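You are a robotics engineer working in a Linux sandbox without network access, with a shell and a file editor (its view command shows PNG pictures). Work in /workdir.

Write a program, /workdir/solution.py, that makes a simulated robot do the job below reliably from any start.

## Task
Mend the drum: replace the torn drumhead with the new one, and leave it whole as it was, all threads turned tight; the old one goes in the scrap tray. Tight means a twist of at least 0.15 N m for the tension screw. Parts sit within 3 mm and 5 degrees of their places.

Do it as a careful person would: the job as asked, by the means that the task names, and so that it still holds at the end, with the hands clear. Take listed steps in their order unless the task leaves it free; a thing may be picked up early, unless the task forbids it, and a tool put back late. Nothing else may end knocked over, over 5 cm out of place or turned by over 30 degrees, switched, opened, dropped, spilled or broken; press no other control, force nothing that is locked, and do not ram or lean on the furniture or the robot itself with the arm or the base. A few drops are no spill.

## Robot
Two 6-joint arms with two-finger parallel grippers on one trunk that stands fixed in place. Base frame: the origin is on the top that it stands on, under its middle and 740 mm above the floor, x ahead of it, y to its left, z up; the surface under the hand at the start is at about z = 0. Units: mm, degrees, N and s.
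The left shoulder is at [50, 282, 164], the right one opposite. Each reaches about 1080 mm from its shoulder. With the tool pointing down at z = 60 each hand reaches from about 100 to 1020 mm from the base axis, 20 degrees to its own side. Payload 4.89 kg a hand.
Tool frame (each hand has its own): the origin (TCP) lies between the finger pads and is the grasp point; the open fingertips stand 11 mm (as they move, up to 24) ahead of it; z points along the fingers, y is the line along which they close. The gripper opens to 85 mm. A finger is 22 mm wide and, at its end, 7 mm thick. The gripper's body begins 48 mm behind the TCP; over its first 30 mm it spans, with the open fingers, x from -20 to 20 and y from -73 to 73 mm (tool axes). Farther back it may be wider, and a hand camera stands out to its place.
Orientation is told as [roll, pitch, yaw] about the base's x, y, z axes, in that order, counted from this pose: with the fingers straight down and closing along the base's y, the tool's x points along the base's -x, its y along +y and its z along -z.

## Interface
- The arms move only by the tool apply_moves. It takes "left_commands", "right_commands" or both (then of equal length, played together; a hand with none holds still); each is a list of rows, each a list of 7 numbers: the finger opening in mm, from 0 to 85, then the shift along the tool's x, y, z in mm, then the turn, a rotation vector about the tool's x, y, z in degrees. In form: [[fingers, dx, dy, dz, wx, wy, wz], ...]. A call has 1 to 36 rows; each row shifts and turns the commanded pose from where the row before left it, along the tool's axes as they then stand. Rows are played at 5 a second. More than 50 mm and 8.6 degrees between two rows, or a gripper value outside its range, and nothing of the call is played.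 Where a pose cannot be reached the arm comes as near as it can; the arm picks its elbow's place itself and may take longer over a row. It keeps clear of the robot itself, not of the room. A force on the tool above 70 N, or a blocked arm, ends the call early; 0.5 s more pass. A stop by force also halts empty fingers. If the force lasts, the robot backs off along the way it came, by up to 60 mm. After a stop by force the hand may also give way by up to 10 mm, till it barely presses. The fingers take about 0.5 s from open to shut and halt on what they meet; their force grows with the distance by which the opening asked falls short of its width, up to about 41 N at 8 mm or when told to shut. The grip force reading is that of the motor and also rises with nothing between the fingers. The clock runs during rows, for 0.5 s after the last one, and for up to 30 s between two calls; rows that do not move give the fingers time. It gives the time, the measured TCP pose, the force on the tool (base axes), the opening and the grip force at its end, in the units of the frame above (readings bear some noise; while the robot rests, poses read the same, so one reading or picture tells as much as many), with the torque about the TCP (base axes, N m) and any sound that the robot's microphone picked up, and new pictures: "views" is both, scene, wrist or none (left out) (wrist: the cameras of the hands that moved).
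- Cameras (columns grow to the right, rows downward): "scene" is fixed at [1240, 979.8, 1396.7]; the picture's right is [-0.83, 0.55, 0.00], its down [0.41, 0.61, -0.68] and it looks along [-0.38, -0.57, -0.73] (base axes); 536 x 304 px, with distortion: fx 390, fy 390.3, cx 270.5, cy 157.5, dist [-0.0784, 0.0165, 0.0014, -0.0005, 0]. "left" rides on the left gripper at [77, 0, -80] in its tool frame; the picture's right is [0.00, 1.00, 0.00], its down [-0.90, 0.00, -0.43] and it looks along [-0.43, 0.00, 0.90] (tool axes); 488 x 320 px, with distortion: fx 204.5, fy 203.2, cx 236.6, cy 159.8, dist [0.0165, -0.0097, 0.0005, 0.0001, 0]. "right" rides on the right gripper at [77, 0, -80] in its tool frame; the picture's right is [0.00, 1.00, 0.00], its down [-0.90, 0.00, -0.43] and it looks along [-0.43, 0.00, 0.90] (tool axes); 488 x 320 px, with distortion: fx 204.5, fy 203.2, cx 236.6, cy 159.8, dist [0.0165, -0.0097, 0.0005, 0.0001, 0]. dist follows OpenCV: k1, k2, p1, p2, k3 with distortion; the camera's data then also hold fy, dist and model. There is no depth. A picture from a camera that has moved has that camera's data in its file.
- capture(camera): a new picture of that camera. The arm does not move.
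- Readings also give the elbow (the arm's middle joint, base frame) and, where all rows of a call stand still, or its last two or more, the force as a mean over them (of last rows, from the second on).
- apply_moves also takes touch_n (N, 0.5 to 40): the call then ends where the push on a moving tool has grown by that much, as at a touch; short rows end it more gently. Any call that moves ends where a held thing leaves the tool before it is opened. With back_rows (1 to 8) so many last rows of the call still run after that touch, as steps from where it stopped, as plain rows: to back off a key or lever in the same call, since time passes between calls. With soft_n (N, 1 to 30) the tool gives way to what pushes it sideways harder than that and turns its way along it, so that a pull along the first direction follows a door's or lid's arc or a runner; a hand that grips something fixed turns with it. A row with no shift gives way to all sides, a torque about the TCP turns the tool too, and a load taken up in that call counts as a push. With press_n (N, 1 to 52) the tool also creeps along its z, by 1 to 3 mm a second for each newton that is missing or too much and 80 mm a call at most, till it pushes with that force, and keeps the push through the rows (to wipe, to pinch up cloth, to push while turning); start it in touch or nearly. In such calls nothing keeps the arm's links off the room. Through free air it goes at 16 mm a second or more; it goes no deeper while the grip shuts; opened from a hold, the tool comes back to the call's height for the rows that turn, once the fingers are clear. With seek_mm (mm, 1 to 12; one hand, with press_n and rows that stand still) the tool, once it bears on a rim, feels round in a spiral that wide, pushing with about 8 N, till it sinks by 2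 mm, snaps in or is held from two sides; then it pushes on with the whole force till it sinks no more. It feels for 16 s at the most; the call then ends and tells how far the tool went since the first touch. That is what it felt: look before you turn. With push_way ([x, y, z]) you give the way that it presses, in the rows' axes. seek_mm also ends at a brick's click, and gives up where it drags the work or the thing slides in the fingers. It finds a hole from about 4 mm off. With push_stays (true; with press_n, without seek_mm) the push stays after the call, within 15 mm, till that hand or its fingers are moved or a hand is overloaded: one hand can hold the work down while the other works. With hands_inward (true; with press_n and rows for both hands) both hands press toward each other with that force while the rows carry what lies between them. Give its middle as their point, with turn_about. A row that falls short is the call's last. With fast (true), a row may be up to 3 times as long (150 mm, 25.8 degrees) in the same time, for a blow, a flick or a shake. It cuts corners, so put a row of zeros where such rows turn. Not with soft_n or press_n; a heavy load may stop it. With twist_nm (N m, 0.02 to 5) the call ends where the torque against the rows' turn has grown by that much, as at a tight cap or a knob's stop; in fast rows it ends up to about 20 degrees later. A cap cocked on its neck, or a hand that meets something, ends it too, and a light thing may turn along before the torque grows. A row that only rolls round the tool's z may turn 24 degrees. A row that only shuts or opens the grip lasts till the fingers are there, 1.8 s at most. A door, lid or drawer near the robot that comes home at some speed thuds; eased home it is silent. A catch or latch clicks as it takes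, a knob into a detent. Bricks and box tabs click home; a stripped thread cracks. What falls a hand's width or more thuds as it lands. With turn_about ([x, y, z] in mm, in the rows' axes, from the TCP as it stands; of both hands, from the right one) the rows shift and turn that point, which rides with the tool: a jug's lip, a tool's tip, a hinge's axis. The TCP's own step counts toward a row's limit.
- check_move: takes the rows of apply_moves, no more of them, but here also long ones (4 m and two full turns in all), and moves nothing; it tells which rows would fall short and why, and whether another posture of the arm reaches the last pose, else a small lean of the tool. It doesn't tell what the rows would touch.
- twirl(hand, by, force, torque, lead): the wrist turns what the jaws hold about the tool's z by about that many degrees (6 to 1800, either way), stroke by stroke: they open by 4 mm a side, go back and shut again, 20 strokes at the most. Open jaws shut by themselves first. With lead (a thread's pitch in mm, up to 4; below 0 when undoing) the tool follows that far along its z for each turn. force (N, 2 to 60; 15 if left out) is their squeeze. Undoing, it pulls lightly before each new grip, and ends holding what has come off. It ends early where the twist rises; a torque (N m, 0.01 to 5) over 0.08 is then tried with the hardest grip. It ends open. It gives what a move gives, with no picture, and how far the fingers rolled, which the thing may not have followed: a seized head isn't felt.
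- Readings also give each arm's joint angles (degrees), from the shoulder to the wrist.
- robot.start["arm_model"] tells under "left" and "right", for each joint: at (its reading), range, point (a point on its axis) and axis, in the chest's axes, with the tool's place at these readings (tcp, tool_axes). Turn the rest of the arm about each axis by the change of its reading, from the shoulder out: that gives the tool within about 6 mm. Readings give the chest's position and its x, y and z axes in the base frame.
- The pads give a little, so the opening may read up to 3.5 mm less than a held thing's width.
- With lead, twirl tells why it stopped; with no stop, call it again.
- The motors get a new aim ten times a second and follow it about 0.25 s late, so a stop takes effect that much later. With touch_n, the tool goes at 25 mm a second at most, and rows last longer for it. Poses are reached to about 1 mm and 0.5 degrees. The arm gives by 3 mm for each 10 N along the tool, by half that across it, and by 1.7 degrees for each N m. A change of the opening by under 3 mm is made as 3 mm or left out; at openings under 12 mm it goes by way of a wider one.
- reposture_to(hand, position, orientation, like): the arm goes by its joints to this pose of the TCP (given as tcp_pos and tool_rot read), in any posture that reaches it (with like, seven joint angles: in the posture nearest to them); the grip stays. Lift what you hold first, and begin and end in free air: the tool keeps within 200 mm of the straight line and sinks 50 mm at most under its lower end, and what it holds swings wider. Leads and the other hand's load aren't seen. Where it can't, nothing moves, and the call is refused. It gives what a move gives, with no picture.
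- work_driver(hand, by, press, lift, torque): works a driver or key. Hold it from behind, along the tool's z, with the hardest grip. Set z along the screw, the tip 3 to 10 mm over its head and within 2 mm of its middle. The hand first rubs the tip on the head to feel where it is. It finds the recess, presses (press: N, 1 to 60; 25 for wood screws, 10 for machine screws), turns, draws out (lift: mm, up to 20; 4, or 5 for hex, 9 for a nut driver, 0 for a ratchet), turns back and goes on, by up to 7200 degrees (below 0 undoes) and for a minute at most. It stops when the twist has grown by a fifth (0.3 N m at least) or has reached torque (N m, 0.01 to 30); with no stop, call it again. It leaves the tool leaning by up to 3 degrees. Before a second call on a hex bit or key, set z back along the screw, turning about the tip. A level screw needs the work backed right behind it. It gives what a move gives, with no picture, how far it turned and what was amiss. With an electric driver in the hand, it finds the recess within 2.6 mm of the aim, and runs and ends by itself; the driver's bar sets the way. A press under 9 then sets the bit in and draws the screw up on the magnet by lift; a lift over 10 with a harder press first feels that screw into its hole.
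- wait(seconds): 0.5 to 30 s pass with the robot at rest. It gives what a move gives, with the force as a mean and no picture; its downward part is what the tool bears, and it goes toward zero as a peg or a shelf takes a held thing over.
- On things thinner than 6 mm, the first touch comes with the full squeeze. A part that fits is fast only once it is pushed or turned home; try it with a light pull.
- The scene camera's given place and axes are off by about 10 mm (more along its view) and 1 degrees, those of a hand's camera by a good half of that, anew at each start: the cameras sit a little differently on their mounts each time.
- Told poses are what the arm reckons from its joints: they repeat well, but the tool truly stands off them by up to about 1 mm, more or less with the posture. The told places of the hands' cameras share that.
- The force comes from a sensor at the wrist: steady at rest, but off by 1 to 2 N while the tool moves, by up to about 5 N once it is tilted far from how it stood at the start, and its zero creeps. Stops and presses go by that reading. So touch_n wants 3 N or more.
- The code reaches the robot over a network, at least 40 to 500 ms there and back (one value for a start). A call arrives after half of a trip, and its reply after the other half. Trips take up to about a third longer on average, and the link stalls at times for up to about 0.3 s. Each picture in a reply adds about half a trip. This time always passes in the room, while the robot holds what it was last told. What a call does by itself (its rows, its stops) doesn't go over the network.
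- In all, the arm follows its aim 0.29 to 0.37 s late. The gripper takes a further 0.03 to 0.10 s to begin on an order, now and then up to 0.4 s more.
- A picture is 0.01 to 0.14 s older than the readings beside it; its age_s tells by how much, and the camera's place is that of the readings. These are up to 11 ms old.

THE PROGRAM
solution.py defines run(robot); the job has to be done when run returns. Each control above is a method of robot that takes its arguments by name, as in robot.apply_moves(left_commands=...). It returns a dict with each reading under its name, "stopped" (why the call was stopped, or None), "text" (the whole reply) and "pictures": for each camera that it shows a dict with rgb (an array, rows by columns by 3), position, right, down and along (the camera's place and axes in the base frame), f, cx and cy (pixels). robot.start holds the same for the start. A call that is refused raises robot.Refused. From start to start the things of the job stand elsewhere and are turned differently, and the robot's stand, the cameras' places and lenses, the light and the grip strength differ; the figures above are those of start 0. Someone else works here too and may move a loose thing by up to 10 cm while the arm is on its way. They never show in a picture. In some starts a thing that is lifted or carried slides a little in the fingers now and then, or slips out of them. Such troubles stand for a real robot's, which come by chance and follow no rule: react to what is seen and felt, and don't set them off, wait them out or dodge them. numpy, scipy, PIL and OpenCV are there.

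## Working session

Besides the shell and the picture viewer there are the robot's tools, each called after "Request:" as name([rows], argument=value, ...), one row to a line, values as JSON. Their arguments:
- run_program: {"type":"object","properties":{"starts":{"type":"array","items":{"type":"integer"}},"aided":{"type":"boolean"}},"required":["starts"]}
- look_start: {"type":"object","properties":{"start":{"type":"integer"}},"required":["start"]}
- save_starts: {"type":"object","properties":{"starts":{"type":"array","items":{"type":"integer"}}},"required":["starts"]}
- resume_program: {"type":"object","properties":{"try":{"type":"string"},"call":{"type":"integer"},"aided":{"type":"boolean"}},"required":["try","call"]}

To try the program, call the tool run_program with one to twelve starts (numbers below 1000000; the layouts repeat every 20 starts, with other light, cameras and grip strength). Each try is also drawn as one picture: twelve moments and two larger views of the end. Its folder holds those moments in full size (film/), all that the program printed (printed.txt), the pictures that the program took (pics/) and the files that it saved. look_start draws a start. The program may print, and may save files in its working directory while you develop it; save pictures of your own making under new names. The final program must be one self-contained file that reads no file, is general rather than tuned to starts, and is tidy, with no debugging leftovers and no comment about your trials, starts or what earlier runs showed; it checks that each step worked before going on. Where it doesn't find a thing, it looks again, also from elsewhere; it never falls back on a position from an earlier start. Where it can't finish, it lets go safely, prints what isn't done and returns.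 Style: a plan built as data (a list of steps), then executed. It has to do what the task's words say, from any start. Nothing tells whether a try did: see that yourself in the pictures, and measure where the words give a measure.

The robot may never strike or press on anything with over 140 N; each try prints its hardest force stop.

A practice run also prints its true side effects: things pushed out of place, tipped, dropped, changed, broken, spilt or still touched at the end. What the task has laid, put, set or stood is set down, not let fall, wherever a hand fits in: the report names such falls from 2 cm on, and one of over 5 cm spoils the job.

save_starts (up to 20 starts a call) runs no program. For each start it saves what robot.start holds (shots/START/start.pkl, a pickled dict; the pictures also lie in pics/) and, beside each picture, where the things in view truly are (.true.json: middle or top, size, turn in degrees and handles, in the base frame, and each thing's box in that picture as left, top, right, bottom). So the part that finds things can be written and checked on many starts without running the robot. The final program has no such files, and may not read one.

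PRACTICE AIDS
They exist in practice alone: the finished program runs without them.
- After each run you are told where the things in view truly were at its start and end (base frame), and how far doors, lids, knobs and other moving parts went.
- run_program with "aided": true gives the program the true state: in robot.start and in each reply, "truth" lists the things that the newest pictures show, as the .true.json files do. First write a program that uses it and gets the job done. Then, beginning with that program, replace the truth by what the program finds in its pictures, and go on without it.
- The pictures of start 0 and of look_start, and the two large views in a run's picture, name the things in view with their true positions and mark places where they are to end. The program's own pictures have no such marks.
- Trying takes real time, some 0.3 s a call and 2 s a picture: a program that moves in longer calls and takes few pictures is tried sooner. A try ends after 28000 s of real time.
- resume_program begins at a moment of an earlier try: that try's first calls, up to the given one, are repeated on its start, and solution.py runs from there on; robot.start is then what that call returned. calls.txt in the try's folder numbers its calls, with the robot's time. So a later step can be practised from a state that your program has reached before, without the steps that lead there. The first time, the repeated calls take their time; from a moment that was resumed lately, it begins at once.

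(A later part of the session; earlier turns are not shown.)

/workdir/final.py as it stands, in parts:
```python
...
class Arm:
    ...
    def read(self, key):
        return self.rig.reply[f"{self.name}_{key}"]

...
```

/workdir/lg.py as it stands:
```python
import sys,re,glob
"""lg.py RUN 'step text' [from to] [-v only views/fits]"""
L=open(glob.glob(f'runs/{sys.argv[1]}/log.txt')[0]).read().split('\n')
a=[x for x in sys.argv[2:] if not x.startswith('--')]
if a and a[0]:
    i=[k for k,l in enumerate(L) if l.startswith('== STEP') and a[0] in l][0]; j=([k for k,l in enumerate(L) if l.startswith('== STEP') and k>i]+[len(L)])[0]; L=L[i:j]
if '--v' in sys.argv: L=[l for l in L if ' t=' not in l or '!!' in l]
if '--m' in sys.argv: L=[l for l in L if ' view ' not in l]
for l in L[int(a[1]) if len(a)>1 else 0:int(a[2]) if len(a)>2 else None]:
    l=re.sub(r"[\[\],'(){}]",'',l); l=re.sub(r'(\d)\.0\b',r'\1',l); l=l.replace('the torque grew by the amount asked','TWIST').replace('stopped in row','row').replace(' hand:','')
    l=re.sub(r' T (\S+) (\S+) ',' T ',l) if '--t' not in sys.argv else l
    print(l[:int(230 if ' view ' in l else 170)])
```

```bash
cd /workdir && python lg.py 026_start34 'put in screw 2' --m | cut -c1-135 | awk 'NR>60' | head -150
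```

```text
#438 t=976.7 l 532.4 17.2 138 -0.2 0.1 71.7 F -0.2 1.6 0.1 T -0.01 o 23.9 39.3 touch_n: 3.5 row 11 left TOUCH
#439 t=977.7 l 532.4 17.2 154.6 -0.2 0.1 71.7 F -0.1 0.6 -0.3 T -0.06 o 23.9 39.9 
#440 t=979 l 530.7 16.3 154.7 0.3 0.3 71.7 F 1 0.3 0.3 T -0.01 o 23.9 40.1 touch_n: 3
#441 t=980 l 529.9 17.1 154.6 -0.1 -0.1 71.7 F 0.1 -0.2 0.4 T -0.03 o 23.9 39.5 
#442 t=981 l 530.6 17.5 154.2 0 -0.1 71.7 F -1 -0.2 0.9 T -0.03 o 23.9 39.8 
#443 t=984 l 531.5 16.7 137.9 -0.2 -0.4 71.7 F 1.3 1.2 1 T -0.01 o 23.9 39.9 touch_n: 3.5
#444 t=985 l 531 17 154.2 0 -0.2 71.7 F -1 0.3 -0.1 T -0.03 o 23.9 39.9 
#445 t=986.4 l 530 15.2 153.7 0 -0.3 71.7 F -0.5 1 0.8 T -0.03 o 23.9 40.3 touch_n: 3
#446 t=987.4 l 530.2 15.5 153.6 0.2 0 71.7 F 0.3 1.4 0.8 T -0.03 o 23.9 39.5 
#447 t=988.5 l 529.6 15.7 153.9 -0.2 0 71.4 F 1.7 3 -0.9 T -0.03 o 23.9 39.8 
#448 t=989.5 l 529.6 15.7 153.9 -0.1 0 71.5 F 1.7 2.6 -1.1 T -0.04 o 23.9 39.7 
#449 t=992.3 l 529 14.4 142.4 0 0.3 71.5 F -0.1 0.8 1.2 T -0.03 o 23.9 40.3 touch_n: 3.5 row 11 left TOUCH
#450 t=993.9 l 527.9 14.7 141.9 -0.1 -0.2 96.9 F 1.5 1.6 3.2 T -0.02 o 23.9 39.5 press_n: 4
#451 t=995.5 l 527.3 15.1 141.2 0.1 0.3 121.7 F 3.1 -0.2 0.6 T -0.03 o 23.9 40.3 press_n: 4
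#452 t=997.7 l 529.3 14.9 140.8 -0.2 -0.5 71.7 F 1.6 2.3 3.6 T -0.03 o 23.9 39.5 press_n: 4
#453 t=999.3 l 528.8 14.5 142.9 0.1 0.2 71.6 F -0.1 0.28 0.22 T -0.05 o 23.9 39.5 
#454 t=1001 l 528.6 14.3 143.8 0.1 0.2 71.6 F -0.26 -0.02 0.03 T -0.04 o 23.9 40 
#455 t=1002 l 529.3 14.4 152.7 0 -0.2 71.6 F 0.7 2.4 -1.4 T -0.05 o 23.9 39.3 
#456 t=1003.4 l 530.7 13.2 152.3 0.8 0 71.6 F -0.4 4.4 0.6 T -0.06 o 23.9 39.7 touch_n: 3
#457 t=1004.4 l 530.4 13 153.9 -0.1 0.1 71.6 F 0.8 3.4 -1.5 T -0.04 o 23.9 39.6 
#458 t=1006 l 530.3 12.6 151.1 -0.1 0.2 71.6 F -0.4 0.4 -0.4 T -0.04 o 23.9 39.6 touch_n: 3.5 row 5 left TOUCH
#459 t=1007.6 l 529.6 12.6 147.8 0.1 0.1 96.7 F -0.3 0.9 0.4 T -0.03 o 23.9 39.6 press_n: 4
#460 t=1009.2 l 527.7 13.1 144.9 -0.4 0.1 121.7 F 1.6 1.8 0.8 T -0.02 o 23.9 39.3 press_n: 4
#461 t=1011.4 l 530.8 12.3 141.9 0.2 0.3 71.5 F -0.1 1.7 3 T -0.04 o 23.9 39.8 press_n: 4
#462 t=1013.1 l 530.5 12.2 144.4 0.3 0.3 71.5 F -1.1 0.27 0.21 T -0.03 o 23.9 39.3 
#463 t=1014.7 l 530.5 12.6 145.3 0.3 0.3 71.5 F -1.24 0.16 0.28 T -0.04 o 23.9 39.6 
#464 t=1015.7 l 530.8 12.5 153.2 0.3 0.2 71.5 F -0.1 1.4 -1.1 T -0.04 o 23.9 39.6 
#465 t=1017.6 l 532.3 12.9 153.7 0.1 0 71.5 F -1.1 0.6 0.2 T -0.05 o 23.9 40.1 touch_n: 3 row 3 left TOUCH
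#466 t=1018.8 l 531.8 14.7 159 0.1 0.1 72 F -1.1 0.6 -0.4 T -0.04 o 23.9 39.7 
!! TROUBLE Troublethe screw does not find its thread
#467 t=1022.4 l 531.6 14.8 198.9 0.1 0.1 72 F -1.3 0 -0.5 T -0.04 o 23.9 39.5 touch_n: 4
#468 t=1023.4 r 339.1 -287.5 400 -0.2 -0.1 -0.1 F 0.75 -0.15 -0.07 T -0.04 o 22.3 0.2 
#469 t=1024.8 l 542 -62 229.1 0 0 72 F -0.5 0.4 -0.3 T -0.03 o 23.9 39.7 
   pin 25 0.86 543.7 -60.5 off 1.7 1.5
   pin 25 0.86 543.6 -60.8 off -0.9 -6.7
   pin 25 0.86 543.7 -60.8 off 4.2 9.2
   pin 25 0 547.1 -46.3 off 0 0
   pin 25 0.86 543.4 -61.6 off 6.5 16.1
   tip -2 -1.2 76 err 0 0
#471 t=1030.6 l 465.2 64.1 229.3 0.2 -0.1 -78.7 F -0.8 0.4 0.2 T -0.04 o 23.9 40.2 
   fit 150 0.71 1 458.6 97.9 11.2 was 457.9 98.1 11.2
#473 t=1032.3 l 481.6 104.5 229.8 0.2 -0.2 -78.7 F -1.4 0.1 0 T -0.02 o 23.9 40.3 
#474 t=1036.9 l 482.1 104.4 135.3 0.2 -0.1 -78.7 F -0.5 0.2 0.5 T -0.01 o 23.9 39.9 touch_n: 5
#475 t=1041.2 l 482.1 104 112.1 0.2 -0.1 -78.7 F -1.8 0.7 -0.1 T -0.01 o 23.9 39.4 touch_n: 3.5 row 18 left TOUCH
#476 t=1042.2 l 482.6 104.4 116.3 0.2 -0.1 -78.7 F -1.3 0.2 -0.5 T -0.03 o 23.9 39.7 
#477 t=1043.2 l 484 104.1 116.4 0 0.3 -78.7 F -1.7 0.1 0 T -0.03 o 23.9 39.5 
#478 t=1044.3 l 484.6 104.9 116.1 -0.2 -0.4 -78.7 F -1.1 0.7 -0.1 T -0.02 o 23.9 40 
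#479 t=1045.3 l 484.7 104.7 116.1 0 0.3 -78.7 F -1.9 0.8 0.3 T -0.02 o 23.9 39.7 
#480 t=1046.9 l 483.9 104.2 113.2 -0.2 0.3 -78.7 F -1.9 -0.3 1.3 T -0.03 o 23.9 39.5 touch_n: 3.5 row 5 left TOUCH
#481 t=1047.9 l 484.3 104.2 117.5 0 0.3 -78.7 F -0.8 0.7 0 T -0.02 o 23.9 39.6 
#482 t=1048.9 l 483.3 106.6 117.2 0.2 -0.1 -78.7 F -0.5 0.4 -0.3 T -0.04 o 23.9 39.7 
#483 t=1050.7 l 483.3 106 113.7 0.1 -0.2 -78.7 F -0.8 -0.5 0.3 T -0.02 o 23.9 39.9 touch_n: 3.5 row 6 left TOUCH
#484 t=1051.7 l 482.8 106.8 117.7 0.2 -0.1 -78.7 F -1.1 0.9 -0.2 T -0.02 o 23.9 40 
#485 t=1052.7 l 481.5 106.6 117.8 0.2 -0.1 -78.7 F -1.1 0.8 0.1 T -0.03 o 23.9 40 
#486 t=1054.5 l 481.5 105.9 112.8 0.2 -0.2 -78.7 F -1.2 -0.4 0.5 T -0.02 o 23.9 39.9 touch_n: 3.5 row 6 left TOUCH
#487 t=1055.5 l 482 106.7 117.1 0.2 -0.1 -78.7 F -0.9 0.1 -0.4 T -0.02 o 23.9 40.2 
#488 t=1056.5 l 480.6 105 117.2 -0.5 0.1 -78.7 F -0.3 0.8 0 T -0.02 o 23.9 39.7 
#489 t=1057.5 l 479.7 104.4 116.8 0.2 -0.1 -78.7 F -0.3 0.6 0.5 T -0.03 o 23.9 39.7 
#490 t=1063.1 l 480 104.3 81.4 0.2 -0.1 -78.7 F -0.7 0.5 0.5 T -0.02 o 23.9 40.1 touch_n: 3.5
#491 t=1064.5 l 480 104.3 81.3 0.2 -0.1 -78.7 F -0.93 0.35 0.75 T -0.02 o 37.5 0 
#492 t=1066.4 l 465.1 62.8 230.3 0.3 0 -78.7 F -0.8 1 0.8 T -0.04 o 37.5 0 
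   fit 150 0.57 1 459.3 99.6 11.3 was 458.6 97.9 11.2
   pin 24 0.45 395.1 88.3 off 4.5 2.4
   pin 24 0.48 435.5 96.6 off -1 1.6
   pin 24 0.98 481.6 105 off -0.6 0.9
#494 t=1068.7 l 466 64.7 230 0.2 -0.1 -78.7 F -0.9 0.9 0.6 T -0.03 o 37.5 0.1 
   fit 150 0.7 1 459.1 99.8 11.4 was 459.3 99.6 11.3
#496 t=1070.4 l 481.6 104.6 229.8 -0.4 0 -78.8 F -1.1 0.3 0.7 T -0.01 o 37.5 0.1 
#497 t=1077 l 482 104.5 83.5 -0.2 0.2 -78.8 F -1.1 0.4 0.4 T 0 o 37.5 0.2 touch_n: 5
#498 t=1078.5 l 482.1 104.5 83.6 -0.2 0.2 -78.8 F -0.8 0.37 0.78 T -0.02 o 23.9 40.1 
#499 t=1080.3 l 482.1 104.4 128.8 -0.2 0.2 -78.8 F -0.8 0.5 -0.3 T -0.04 o 23.9 39.3 
#500 t=1082.8 l 539.8 -102.3 229.7 0 0 -78.8 F -0.9 0.6 -0.2 T -0.03 o 23.9 40 
   pin 25 0.88 540.5 -103.5 off 0.7 -1.2
   pin 25 0.88 540.5 -103.3 off -0.9 7.2
   pin 25 0.88 540.5 -103.2 off 2.3 -9.1
   pin 25 0 543 -118.5 off 0 0
   pin 25 0.88 540.3 -102.4 off 3.7 -16.3
   tip -1.3 0.5 76 err 0 0
#502 t=1085.2 l 542.1 -112.8 311 0 0.1 -78.8 F -0.8 0.3 -0.6 T -0.02 o 23.9 39.6 
   fit 150 0.73 1 535.4 -82.7 2.3 was 536.2 -82.3 2.6
#504 t=1090.6 l 531.7 12.1 230.1 -0.1 -0.1 71.6 F -0.8 0.6 0.6 T -0.03 o 23.9 39.7 
#505 t=1093.1 l 531 11.3 187 -0.1 -0.1 71.6 F -0.7 0.6 0.4 T -0.04 o 23.9 40.2 touch_n: 5
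#506 t=1094.5 l 531 11.4 187.1 -0.1 -0.1 71.6 F -0.7 0.6 0.44 T -0.03 o 23.9 39.6 
#507 t=1099.1 l 531.6 11.9 158.5 -0.1 -0.1 71.6 F -1.4 0.6 0.4 T -0.01 o 23.9 39.8 touch_n: 3.5
#508 t=1100.1 l 531.5 11.7 153.5 -0.1 -0.1 71.6 F -0.7 0.4 0.2 T -0.02 o 23.9 40.1 
#509 t=1101.6 l 532.1 11 153 0 -0.1 71.6 F -1.7 1.5 0.8 T -0.01 o 23.9 39.7 touch_n: 3 row 3 left TOUCH
#510 t=1102.6 l 531.9 11.1 154.8 0 -0.1 71.6 F -1.3 1.1 -0.6 T -0.02 o 23.9 40.1 
#511 t=1104.1 l 533 11.5 154.5 0.3 -0.1 71.6 F -0.9 0.9 -0.2 T -0.02 o 23.9 39.6 touch_n: 3 row 4 left TOUCH
#512 t=1105.1 l 532.9 11.4 154.5 0.3 -0.1 71.6 F -1.2 1.3 -0.3 T -0.02 o 23.9 40 
#513 t=1106.4 l 532.9 11.9 154.3 0 0.1 71.6 F -1.3 1.6 1 T -0.02 o 23.9 39.7 touch_n: 3 row 3 left TOUCH
#514 t=1107.4 l 532.9 11.9 154.3 -0.1 0 71.6 F -0.9 1.6 0.8 T -0.03 o 23.9 39.8 
#515 t=1108.4 l 532.9 11.9 154.2 -0.1 0 71.6 F -0.9 1.2 1.1 T -0.02 o 23.9 39.6 touch_n: 3
#516 t=1110.2 l 532.4 12.3 148.8 -0.1 0.1 71.6 F -1.6 0.9 1.4 T 0 o 23.9 39.7 touch_n: 3.5 row 6 left TOUCH
#517 t=1111.8 l 532.9 11.5 148 0.1 -0.1 96.7 F -3.4 0.5 1.9 T 0 o 23.9 40 press_n: 4
#518 t=1113.7 l 533.5 12.1 147.8 0.1 0 121.8 F -3.2 0.6 3.5 T -0.01 o 23.9 39.1 press_n: 4
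#519 t=1115.9 l 531.8 11.5 147 0.5 0.1 71.5 F -4.9 1.1 2.6 T 0 o 23.9 40 press_n: 4
#520 t=1117.5 l 532.7 11.7 149.5 -0.2 -0.3 71.3 F -1.78 0.68 0.19 T -0.01 o 23.9 39.7 
#521 t=1119.1 l 532.4 11.7 150.5 -0.2 -0.2 71.3 F -1.09 0.31 -0.01 T -0.02 o 23.9 39.7 
#522 t=1120.1 l 532.5 11.7 153.3 -0.2 -0.2 71.3 F -0.7 0.6 -0.6 T -0.02 o 23.9 40.2 
#523 t=1121.8 l 532 11 153 -0.3 -0.3 71.7 F -1.1 0.6 -0.1 T -0.03 o 23.9 40.1 touch_n: 3 row 2 left TOUCH
#524 t=1122.8 l 532.6 11.3 154 -0.1 -0.4 71.8 F -2.8 1.9 -1.1 T -0.04 o 23.9 39.8 
#525 t=1124.3 l 531.9 10.4 154 0 -0.2 71.5 F -2.4 2 0.3 T -0.01 o 23.9 39.8 touch_n: 3 row 3 left TOUCH
#526 t=1125.3 l 531.9 10.5 153.9 0 -0.1 71.5 F -2.51 1.65 0.14 T 0 o 23.9 39.5 
#527 t=1126.5 l 532.7 10.7 153.9 -0.1 -0.1 71.5 F -1.5 1.3 0.2 T -0.03 o 23.9 39.6 touch_n: 3 row 3 left TOUCH
#528 t=1127.8 l 531.5 11.7 159.5 -0.1 0 71.5 F -0.6 1 -0.2 T -0.01 o 23.9 39.7 
!! TROUBLE Troublethe screw does not find its thread
#529 t=1131.4 l 531.6 11.5 200.2 -0.1 0 71.5 F -0.8 0.2 -0.4 T -0.02 o 23.9 40.1 touch_n: 4
#530 t=1132.4 r 339.1 -287.5 400 -0.2 -0.1 -0.1 F 0.86 -0.57 -0.17 T -0.04 o 22.3 0.1 
#531 t=1133.8 l 541.7 -63.4 230.5 0 0.1 71.5 F -1.2 0.6 0 T -0.02 o 23.9 40.3 
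   pin 25 0.89 542.8 -62.1 off 1.1 1.4
   pin 25 0.29 544.2 -58.4 off -0.1 -2.8
   pin 25 0.89 542.7 -62.4 off 3.7 9
   pin 25 0 546.9 -47.8 off 0 0
   pin 25 0.88 542.4 -63.3 off 6 16
   tip -1.7 -0.6 76 err 0 0
#533 t=1139.6 l 465.6 65 230.2 -0.3 -0.1 -78.3 F -1.3 0 0.3 T -0.02 o 23.9 40 
   fit 150 0.72 1 460 99.8 11.5 was 459.1 99.8 11.4
#535 t=1141.3 l 483.1 106.4 229.8 0 -0.5 -78.3 F -1 0.9 0 T -0.03 o 23.9 39.3 
#536 t=1145.9 l 483.1 105.9 134.9 0.2 -0.3 -78.6 F -1.1 0.5 0.9 T -0.03 o 23.9 39.8 touch_n: 5
#537 t=1149.3 l 482.7 106.4 118.6 0.1 -0.1 -78.6 F -0.9 0.5 -0.2 T -0.02 o 23.9 39.8 touch_n: 3.5 row 14 left TOUCH
#538 t=1150.3 l 482.8 106.1 123 0.1 -0.1 -78.6 F -1 0.7 0.2 T -0.04 o 23.9 39.6 
#539 t=1151.3 l 485 106.7 122.8 0.1 -0.1 -78.6 F -1.1 1 0.1 T -0.03 o 23.9 40 
#540 t=1152.7 l 484.7 106.9 120.7 0 -0.1 -78.6 F -1.3 0.7 0.8 T -0.02 o 23.9 39.7 touch_n: 3.5 row 4 left TOUCH
#541 t=1153.7 l 485.2 106.3 125.3 0.1 -0.1 -78.6 F -1.2 0.4 0.1 T -0.02 o 23.9 40.7 
#542 t=1154.7 l 483.9 107.4 125.1 -0.2 0.3 -78.6 F -1 0.8 0 T -0.04 o 23.9 39.7 
#543 t=1155.7 l 484.8 108.3 124.7 0.1 -0.1 -78.6 F -0.5 -0.1 -0.5 T -0.03 o 23.9 39.9 
#544 t=1156.7 l 484.6 108.3 124.7 0.1 -0.1 -78.6 F -0.8 -0.2 0 T -0.02 o 23.9 39.7 
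#545 t=1158.4 l 484.2 107.9 120.5 0 -0.2 -78.6 F -1.6 -0.5 0.9 T -0.02 o 23.9 39.8 touch_n: 3.5 row 5 left TOUCH
#546 t=1159.4 l 484.5 108.1 124.5 0.1 -0.1 -78.6 F -0.8 0.8 -0.4 T -0.03 o 23.9 39.5 
#547 t=1160.4 l 481.9 108.3 125.1 0.1 -0.1 -78.6 F -0.9 0.7 -0.6 T -0.02 o 23.9 39.7 
#548 t=1161.4 l 482.1 108.1 124.6 -0.2 0.3 -78.6 F -0.8 0.3 -0.3 T -0.05 o 23.9 40 
#549 t=1167.5 l 481.9 108.1 87.5 -0.2 0.3 -78.6 F -1.2 0.7 1.4 T -0.02 o 23.9 39.8 touch_n: 3.5 row 27 left TOUCH
#550 t=1168.9 l 481.9 108.1 87.5 -0.2 0.3 -78.6 F -1.16 0.49 0.84 T -0.03 o 38 0 
#551 t=1170.9 l 467 65.4 230.1 0.1 0.2 -78.5 F -0.7 1.1 0.3 T -0.03 o 38 0.1 
   fit 150 0.59 1 459.2 100.9 11.4 was 460 99.8 11.5
   pin 24 0.46 396 89.9 off 5.4 2.8
   pin 24 0.5 438.2 98.4 off 1.9 2.1
   pin 24 0.96 483.7 105.2 off 1.7 -0.3
#553 t=1173.2 l 466.3 66.2 229.8 0.1 0.1 -78.6 F -0.7 1.5 0.6 T -0.03 o 38 0.1 
   fit 150 0.68 1 460.6 100.9 11.5 was 459.2 100.9 11.4
#555 t=1174.9 l 483.5 105.5 229.8 0 -0.1 -78.6 F -1.1 0.2 0.8 T -0.03 o 38 0.1 
#556 t=1181.5 l 483.5 105.1 84 0 -0.1 -78.6 F -0.9 0.7 0.8 T -0.03 o 38 0.1 touch_n: 5
#557 t=1182.9 l 483.6 105.1 83.9 0 -0.1 -78.6 F -0.46 0.46 0.7 T -0.02 o 24.4 39.9 
#558 t=1184.7 l 483.3 105.2 128.6 0 -0.1 -78.6 F -0.9 0.5 0.1 T -0.04 o 24.4 40 
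#559 t=1187.2 l 539.6 -102.8 230.8 0 0 -78.6 F -1.6 1.1 0.2 T -0.03 o 24.4 40.3 
   pin 25 0.96 538.6 -102 off -1 0.8
   pin 25 0.96 538.6 -101.7 off -2.7 9.3
   pin 25 0.96 538.6 -101.7 off 0.6 -7.1
   pin 25 0 542.9 -119 off 0 0
   pin 25 0.96 538.4 -100.8 off 2.1 -14.2
```

```bash
cd /workdir && cat v/exp_err.py; grep -n "STEP\|TROUBLE" runs/026_start34/log.txt; diff <(sed -n '/def put_in_screw/,/def tighten_screw/p' v/src_024/f_job.py) /dev/null | cut -c3- | head -90
```

```text
_ft=Job.find_tip; ERR=iter([(2.2,0),(0,-3),(2.8,2),(0,0)]); ERR2=iter([(0,0),(0,0),(0,0),(2.5,-2)])
def ft(self,arm):
    t=_ft(self,arm); e=next(ERR,(0,0)); SPY.say('   tip',r1(t),'err',e); return t+[*e,0]
Job.find_tip=ft
_fs=Job.find_shell
Job.find_shell=lambda self,arm:_fs(self,arm)+[*next(ERR2,(0,0)),0]
PLAN.insert(-2,('again 1',Job.tighten_screw,0))
1:== STEP put in screw 1 call 306 
45:== STEP put in screw 3 call 341 
96:== STEP put in screw 2 call 383 
188:!! TROUBLE Trouble('the screw does not find its thread')
270:!! TROUBLE Trouble('the screw does not find its thread')
358:== STEP put in screw 4 call 596 
399:== STEP run screw 1 down call 628 
437:== STEP run screw 3 down call 663 
475:== STEP run screw 2 down call 698 
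513:== STEP run screw 4 down call 733 
552:== STEP tighten screw 1 call 769 
574:== STEP tighten screw 3 call 788 
594:== STEP tighten screw 2 call 805 
615:== STEP tighten screw 4 call 823 
637:== STEP again 1 call 842 
655:== STEP slide the drum back call 857 
656:== STEP clear the hands call 857 
63d0
    def put_in_screw(self, k):
        if self.screws[k] == "stand":
            lug, hole = spot(self.places["drum"], LUGS[k]), spot(self.places["stand"], HOLES[self.hole_of[k]])
            self.holder = max(self.arms, key=lambda arm: min(self.upright_room(arm, lug, SCREW_GRIP), self.upright_room(arm, hole, PARKED_TOP), 30.0))
            self.fetch_screw(self.holder, k)
        self.start_screw(self.holder, k)

    def fetch_screw(self, arm, k):
        hole = HOLES[self.hole_of[k]]
        self.measure(arm, "stand", self.hole_pose(arm, spot(self.places["stand"], hole), PARKED_TOP)[5])
        self.approach(arm, self.hole_pose(arm, spot(self.places["stand"], hole), PARKED_TOP + SCREW_HANG), SCREW_OPENING)
        self.grip_screw(arm)
        self.screws[k] = "hand"
        arm.shift([0, 0, 45], step=10)

    def find_tip(self, arm):
        """Where the held screw's tip is in the tool's axes, as seen against the drumhead."""
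        over = arm.fit(pose(at(self.places["drum"], TRAVEL_HEIGHT) + 15 * heading(arm.aim[5]), arm.aim[5]))
        self.stow(self.other(arm))
        self.travel(arm, over)
        view, now = self.view(arm), arm.pose
        straight = now[:3] + axes(now) @ STRAIGHT_TIP
        agreement, seen = pinpoint(view, TIP.put([0, 0, now[5]]), straight, straight[2])
        return (at(seen, straight[2]) - now[:3]) @ axes(now) if agreement > 0.55 else STRAIGHT_TIP

    def find_shell(self, arm):
        """The place of the shell under the hoop: by its screws, or else by how the hoop was laid on it."""
        view = self.measure(arm, "drum")
        shell = self.places["drum"] + self.hoop_offset
        lugs = [lug for k, lug in enumerate(LUGS) if self.screws[k] == "drum"]
        return refine([view], several(SCREW, lugs, SCREW_TOP).repeating(90), shell)[0] if len(lugs) > 1 else shell

    def start_screw(self, arm, k):
        """Bring the held screw through its ear into its lug and run it most of the way down."""
        tip = self.find_tip(arm)
        lug = spot(self.find_shell(arm), LUGS[k])
        ear, yaw = spot(self.places["drum"], LUGS[k]), arm.mid_yaw(lug) + STROKE / 2
        self.check_screw_held(arm, k)
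        self.approach(arm, tip_pose(tip, at(ear, EAR_TOP + 14), yaw))
        unloaded = arm.rest()
        self.feel_in(arm, tip, ear, LUG_TOP + 14, 4)
        for offset in ROUND_ABOUT:
            self.check_screw_held(arm, k)
            self.touch_down(arm, tip, lug + offset, LOOSE_TOP - SCREW_LENGTH)
            arm.go(tip_pose(tip, arm.aim[:3] + axes(arm.aim) @ tip, yaw - 60), press_n=4)
            arm.trust_readings(1.0)
            if self.holds_fast(arm, unloaded):
                break
            arm.go(tip_pose(tip, arm.aim[:3] + axes(arm.aim) @ tip + 2 * UP, yaw))
        else:
            raise Trouble("the screw does not find its thread")
        self.screws[k] = "drum"
        start = pose(at(arm.pose[:3] + axes(arm.pose) @ tip, SCREW_GRIP), yaw)
        for stroke in range(6):
            unloaded = self.regrip(arm, start)
            if not self.turn(arm, -STROKE, twist_nm=0.1):
                break
            if stroke == 0 and not self.holds_fast(arm, unloaded):
                self.screws[k] = "hand"
                raise Trouble("the screw has not taken the thread")
        arm.fingers(SCREW_OPENING)

    def tighten_screw(self, k):
```

```bash
cd /workdir && python lg.py 026_start34 'put in screw 2' --m | cut -c1-135 | awk 'NR>210' | head -50; echo; python lg.py 026_start34 'put in screw 4' --m | cut -c1-135 | tail -32
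```

```text
   tip 1 -0.8 76 err 0 0
#561 t=1189.5 l 541.9 -112.7 312.3 0 0 -78.6 F -0.8 0.8 0.2 T -0.05 o 24.4 39.9 
   fit 150 0.72 1 536.4 -82.6 1.9 was 535.4 -82.7 2.3
#563 t=1194.9 l 532.6 14.2 230.1 0 0.1 71.6 F -0.5 0.5 0.2 T -0.03 o 24.4 40 
#564 t=1197.5 l 532.8 14.4 186.6 -0.1 0.1 71.6 F -1.5 0.1 0.6 T -0.03 o 24.4 40 touch_n: 5
#565 t=1198.9 l 532.8 14.4 186.7 -0.1 0.1 71.6 F -1.16 0.28 0.48 T -0.02 o 24.4 39.8 
#566 t=1202.5 l 532.7 14.5 168.6 0 0.1 71.6 F -1.5 0.4 -0.2 T -0.02 o 24.4 39.6 touch_n: 3.5 row 15 left TOUCH
#567 t=1203.5 l 532.8 14.7 173.3 -0.1 0.1 71.6 F -0.8 0.5 0.3 T -0.04 o 24.4 39.8 
#568 t=1204.5 l 534.2 14.5 173.1 -0.1 0.1 71.6 F -1.1 0.7 0.2 T -0.04 o 24.4 39.9 
#569 t=1205.6 l 534.9 13.7 172.1 -0.1 0.1 71.6 F -0.9 0.8 0.1 T -0.04 o 24.4 39.7 
#570 t=1206.6 l 534.7 15 172.6 0.2 -0.1 71.9 F -1.2 0.8 0.2 T -0.03 o 24.4 39.9 
#571 t=1208.1 l 534.5 15.1 170.6 0.3 0 71.9 F -2 1.5 0.8 T -0.03 o 24.4 40.1 touch_n: 3.5 row 4 left TOUCH
#572 t=1209.1 l 534.4 15 174.7 0.2 0 71.9 F -0.8 0.8 -0.3 T -0.03 o 24.4 39.5 
#573 t=1210.1 l 534.5 16.2 174.7 0.2 0 71.9 F -0.7 1 -0.4 T -0.03 o 24.4 39.5 
#574 t=1211.1 l 534.5 16.2 174.6 0.2 0 71.9 F -1 0.5 -0.3 T -0.03 o 24.4 40 
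#575 t=1212.1 l 533.7 16.5 175.2 -0.3 -0.1 71.9 F -0.8 0.4 0.2 T -0.03 o 24.4 39.4 
#576 t=1215.1 l 533.3 16.5 159.9 -0.2 -0.1 71.9 F -0.9 0.8 0.5 T -0.01 o 24.4 39.4 touch_n: 3.5
#577 t=1216.2 l 533.4 16.2 154.6 -0.2 -0.1 71.9 F -1.1 0.7 0.4 T -0.02 o 24.4 39.8 
#578 t=1217.2 l 533.1 17 154.5 -0.3 0 71.9 F -0.6 -0.3 0.3 T -0.01 o 24.4 39.3 touch_n: 3
#579 t=1218.2 l 533.1 17 154.5 -0.2 0 71.9 F -0.9 -0.5 0.4 T -0.01 o 24.4 40.1 
#580 t=1219.2 l 533.3 16.8 154.5 0.1 -0.2 71.4 F -0.6 -0.2 0.4 T -0.01 o 24.4 39.6 
#581 t=1220.2 l 532.7 17.1 153.6 -0.2 0 71.8 F -1.5 0.5 0 T -0.01 o 24.4 39.5 
#582 t=1222.4 l 532.2 16.9 146.1 -0.2 -0.1 71.9 F -1 0.9 0 T -0.02 o 23.9 39.7 touch_n: 3.5 row 8 left TOUCH
#583 t=1224 l 532.2 16.2 144.7 0.5 0.3 96.6 F -3.1 -1.5 3.5 T -0.02 o 23.9 40 press_n: 4
#584 t=1225.6 l 531.2 15.2 143 -0.2 0 121.8 F -2.7 -1.2 0.7 T -0.02 o 23.9 40.3 press_n: 4
#585 t=1227.8 l 531.8 16.1 141.7 0.2 0 71.7 F -4.8 -1.9 3.1 T 0.02 o 23.9 40.3 press_n: 4
#586 t=1229.5 l 531.9 16.1 141.7 0.2 0 71.6 F -3.08 -2.36 -3.45 T 0.01 o 23.9 39.5 
#587 t=1230.5 l 532 16.1 141.7 0.2 0 71.6 F -4.9 -1.5 3.1 T -0.01 o 23.9 40.1 
#588 t=1232.7 l 531.9 16.1 141.7 0.2 -0.1 71.6 F -1.61 0.33 0.77 T -0.01 o 38 0.1 
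#589 t=1233.9 l 532.4 15.7 140.3 -0.2 -0.2 71.6 F -1 0.6 0.9 T -0.01 o 38 0 
#590 t=1235.3 l 532.9 15.4 139.9 -0.3 0 131.6 F -1 0.6 0.7 T -0.02 o 38 0 
#591 t=1236.3 l 532.8 15.4 141.8 -0.3 0 131.5 F -1.2 1.2 0.3 T -0.03 o 38 0.2 
#592 t=1237.8 l 532.6 15.2 141.9 0.1 0.1 131.5 F -2.4 0.37 0.78 T -0.03 o 23.9 39.6 
#593 t=1241.8 l 533 15.8 141.1 0 0.2 171.5 F 1.5 1.9 3.4 T -0.01 o 23.9 39.9 twist_nm: 0.1
#594 t=1243.4 l 532.3 15.4 141.4 -0.1 0.1 171.5 F 0 2.86 -2.9 T -0.05 o 23.9 39.9 
#595 t=1244.4 l 532.3 15.7 141 0 0.2 171.5 F -1.9 3.6 1 T -0.04 o 23.9 39.8 
#596 t=1245.8 l 532.5 15.5 140 0 0.2 171.5 F -0.91 1.41 1.01 T -0.01 o 38 0.1 

#602 t=1261 l 530 115.1 83.7 0.3 -0.1 -78.2 F -1.13 0.96 0.94 T -0.01 o 24.4 39.7 
#603 t=1262.8 l 530.1 115 128.9 0.3 -0.1 -78.2 F -1.2 0.5 -0.6 T -0.04 o 24.4 39.9 
#604 t=1265.2 l 540.2 -102.5 230.3 0.3 0 -78.3 F -1.8 0.8 -0.1 T -0.03 o 24.4 39.3 
   pin 25 0.97 540.8 -102.7 off 0.2 -0.3
   pin 25 0.97 540.7 -102.5 off -1.5 8.1
   pin 25 0.97 540.7 -102.4 off 1.8 -8.2
   pin 25 0 543.9 -118.6 off 0 0
   pin 25 0.97 540.6 -101.5 off 3.3 -15.3
   tip -0.3 0.2 76 err 0 0
#606 t=1267.6 l 542.8 -113.6 311.8 0.3 -0.1 -78.2 F -1 0.8 -0.7 T -0.03 o 24.4 39.9 
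   fit 150 0.75 0.96 535.8 -79.9 2.4 was 536.4 -82.6 1.9
#608 t=1272.6 l 540.1 -176 229.7 0.1 -0.1 58.9 F -0.6 0.8 0.2 T 0.01 o 24.4 41 
#609 t=1275.1 l 540.1 -176.2 187.3 0.1 -0.1 58.8 F -0.5 0.2 0.1 T 0 o 24.4 39.9 touch_n: 5
#610 t=1276.5 l 540.1 -176.2 187.4 0.1 -0.1 58.8 F -0.86 0.53 0.15 T -0.01 o 24.4 39.3 
#611 t=1281.1 l 540.2 -175.9 158.8 0.1 -0.1 58.8 F -1.3 0.7 0.8 T -0.01 o 24.4 39.7 touch_n: 3.5
#612 t=1282.1 l 540.2 -175.9 153.5 0.1 -0.1 58.8 F -0.8 0.7 0.1 T -0.02 o 24.4 39.9 
#613 t=1283.1 l 538.8 -176 153.3 0.1 -0.1 58.8 F -0.4 0.5 -0.1 T -0.03 o 24.4 39.6 touch_n: 3
#614 t=1284.1 l 539.4 -176.8 154.2 0.1 -0.1 58.8 F -0.9 1.1 0.2 T -0.03 o 24.4 39.6 
#615 t=1286.8 l 539 -176.3 142.2 0.2 -0.1 58.8 F -1.1 0.8 1.2 T -0.01 o 23.9 39.6 touch_n: 3.5 row 10 left TOUCH
#616 t=1288.4 l 538.7 -176.1 141.7 -0.5 0.3 84 F -1.1 0 3.7 T -0.17 o 24.4 39.7 press_n: 4
#617 t=1290 l 539.8 -176.7 140.4 0.1 0.2 108.5 F -1.5 0.2 0 T -0.32 o 24.8 39.6 press_n: 4
#618 t=1292.2 l 540.1 -176.7 140.3 0.1 0.1 59.4 F -1.6 0.7 3.6 T 0.02 o 24.8 39.8 press_n: 4
#619 t=1293.8 l 540.1 -176.7 140.3 0.1 0.1 59.5 F -0.88 -0.05 -3.67 T -0.03 o 24.8 40.2 
#620 t=1294.9 l 540.1 -176.7 140.3 0.1 0.1 59.5 F -2 1.1 2.6 T -0.01 o 24.8 39.2 
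#621 t=1296.3 l 540.2 -176.5 139.3 0.1 0.1 59.5 F -1.32 0.51 0.91 T -0.02 o 38 0.1 
#622 t=1297.3 l 540.2 -176.4 140.4 0.1 0.1 59.5 F -1.1 0.7 0.9 T -0.01 o 38 0.1 
#623 t=1298.8 l 540.1 -176.5 140.3 0 -0.3 118.7 F -0.1 0.9 0.8 T -0.01 o 38 0 
#624 t=1300.2 l 539.9 -176.6 140.6 0 -0.2 118.7 F -1.01 0.47 1.16 T -0.03 o 24.8 39.4 
#625 t=1304.2 l 539.7 -176.9 139.5 0 -0.2 158.9 F -0.9 0.3 3.8 T -0.01 o 24.8 39.9 twist_nm: 0.1
#626 t=1305.8 l 539.7 -176.9 139.5 0 -0.2 158.9 F -0.41 -0.1 -3.58 T -0.06 o 24.8 40 
#627 t=1306.8 l 539.7 -176.9 139.5 0 -0.2 159 F -1.8 1.1 2.2 T -0.05 o 24.8 39.9 
#628 t=1308.2 l 539.8 -176.9 138.7 0 -0.2 159 F -1.1 0.86 1.41 T -0.03 o 38 0 
```

```bash
cd /workdir && python - <<'E'
import glob,re
for f in sorted(glob.glob('runs/024_*/log.txt')):
    t=open(f).read()
    out=[]
    for s in t.split('== STEP')[1:]:
        if s.startswith(' put in screw'):
            out.append(len(re.findall("press_n",s)))
    print(f,out)
E
python lg.py 026_start34 'tighten screw 1' --m | cut -c1-120 | tail -16;python lg.py 026_start34 'again 1' --m | cut -c1-120
```

```text
runs/024_start30/log.txt [1, 6, 1, 1]
runs/024_start31/log.txt []
runs/024_start32/log.txt [1, 1, 1, 1]
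runs/024_start33/log.txt [1, 1, 2, 1]
runs/024_start34/log.txt [2, 36]
runs/024_start35/log.txt [2, 1, 1, 1]
runs/024_start36/log.txt [2, 1, 1, 1]
runs/024_start37/log.txt [1, 1, 1, 1]
runs/024_start38/log.txt [1, 1, 1, 1]
runs/024_start39/log.txt [1, 34]
runs/024_start47/log.txt [1, 34]
runs/024_start48/log.txt []
#773 t=1648.1 l 632.2 -75.7 141.9 0 0.2 129.3 F -0.2 1.4 0.9 T -0.04 o 38.4 0 touch_n: 5
#774 t=1649.1 l 632.8 -76.5 141.8 0 0.2 129.3 F -0.3 1.4 0.4 T -0.04 o 38.4 0 
#775 t=1650.5 l 632.5 -77.2 142.3 0.1 -0.2 129.2 F -1.57 0.16 1.67 T -0.05 o 24.8 40.3 
#776 t=1651.6 l 632.4 -77.2 142.3 0.1 -0.2 125.5 F -1.3 1 1.4 T -0.12 o 24.8 39.7 twist_nm: 0.08 row 3 left TWIST
#777 t=1653 l 632.4 -77.2 142.3 0.1 -0.2 125.9 F -0.72 0.78 1.01 T -0.02 o 38.4 0 
#778 t=1654 l 632.4 -77.2 142.2 0.1 -0.2 129.8 F -0.7 1.5 1.1 T -0.03 o 38.4 0 
#779 t=1655.4 l 632.4 -77.2 142.2 0.1 -0.2 129.8 F -0.66 1.46 0.96 T -0.03 o 38.4 0.1 
#780 t=1656.8 l 632.5 -77.2 142.4 0.1 -0.1 129.8 F -0.5 1.72 1.35 T -0.03 o 24.8 40 
#781 t=1657.9 l 632.5 -77.2 142.4 0.1 -0.1 126.2 F -0.5 1.6 0.7 T 0.09 o 24.8 39.5 
#782 t=1658.9 l 632.4 -77.3 142.4 0.1 -0.1 123.7 F -1.1 1 1 T 0.14 o 24.8 39.6 
#783 t=1659.9 l 632.4 -77.3 142.4 0.1 -0.1 121.4 F -1.3 1.1 0.9 T 0.17 o 24.8 39.6 
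#784 t=1660.9 l 632.3 -77.3 142.4 0.1 -0.1 118.6 F -0.7 0.7 0.9 T 0.17 o 24.8 39.8 
#785 t=1661.9 l 632.3 -77.3 142.4 0.1 -0.1 116.4 F -0.1 1.3 1.6 T 0.23 o 24.8 40.1 
#786 t=1662.9 l 632.2 -77.4 142.4 0.1 -0.1 113.8 F -0.2 1.6 0.8 T 0.23 o 24.8 39.8 
#787 t=1663.9 l 632.2 -77.4 142.3 0.1 -0.1 111.3 F -0.8 1 1.1 T 0.25 o 24.8 40.2 
#788 t=1665.3 l 632.2 -77.4 142.3 0.1 -0.1 110.8 F -0.64 1.32 1.15 T -0.04 o 38.4 0 
== STEP again 1 call 842 
#843 t=1742 l 529.7 -50.7 306.6 -0.1 0.1 100.5 F -0.6 1.4 1 T -0.06 o 38.4 0.1 
   fit 150 0.72 0.94 536.8 -81.3 3 was 536.5 -81 3
   pin 24 0.96 632.9 -76.4 off 0.2 -0.2
#845 t=1744.5 l 632.5 -75.5 230.5 0.1 -0.1 129.6 F -1.2 1.2 1.4 T -0.04 o 38.4 0 
#846 t=1748.9 l 632.9 -76 141.6 0.1 0 129.6 F -0.8 1.2 1.4 T -0.03 o 38.4 0.1 touch_n: 5
#847 t=1750.3 l 632.5 -76.4 142 0.2 0 129.6 F -2.36 0.05 2.56 T -0.03 o 24.8 39.9 
#848 t=1751.2 l 632.7 -76.8 142 0 0 127.4 F -0.8 -0.4 1.8 T -0.31 o 23.9 40 twist_nm: 0.08 row 2 left TWIST
#849 t=1752.6 l 632.7 -76.8 142 0 0 129.2 F -0.66 0.95 1.19 T -0.04 o 38 0 
#850 t=1753.6 l 632.7 -76.9 141.9 0 0 130.9 F -0.5 1.8 0.9 T -0.04 o 38 0 
#851 t=1755 l 632.7 -76.9 141.9 0 0 130.9 F -0.6 1.63 0.77 T -0.04 o 38 0 
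#852 t=1756.5 l 632.7 -76.8 142.1 0 0 130.9 F -0.46 1.57 1.19 T -0.03 o 24.4 39.8 
#853 t=1757.5 l 632.7 -76.8 142.1 0 0.1 127.6 F -0.4 1.7 0.7 T 0.22 o 24.4 40.3 
#854 t=1758.5 l 632.7 -76.9 142 0 0.1 124.9 F -1 1 1.3 T 0.23 o 24.4 40.4 
#855 t=1759.5 l 632.6 -76.9 142 0 0.1 122.3 F -0.5 1 1.7 T 0.23 o 24.4 40.2 
#856 t=1760.6 l 632.6 -76.9 142 0 0.1 120.2 F -0.6 0.9 1.2 T 0.36 o 23.9 39.8 
#857 t=1762 l 632.6 -76.9 142 0 0.1 119.6 F -0.24 1.12 1.28 T -0.02 o 38 0 
```

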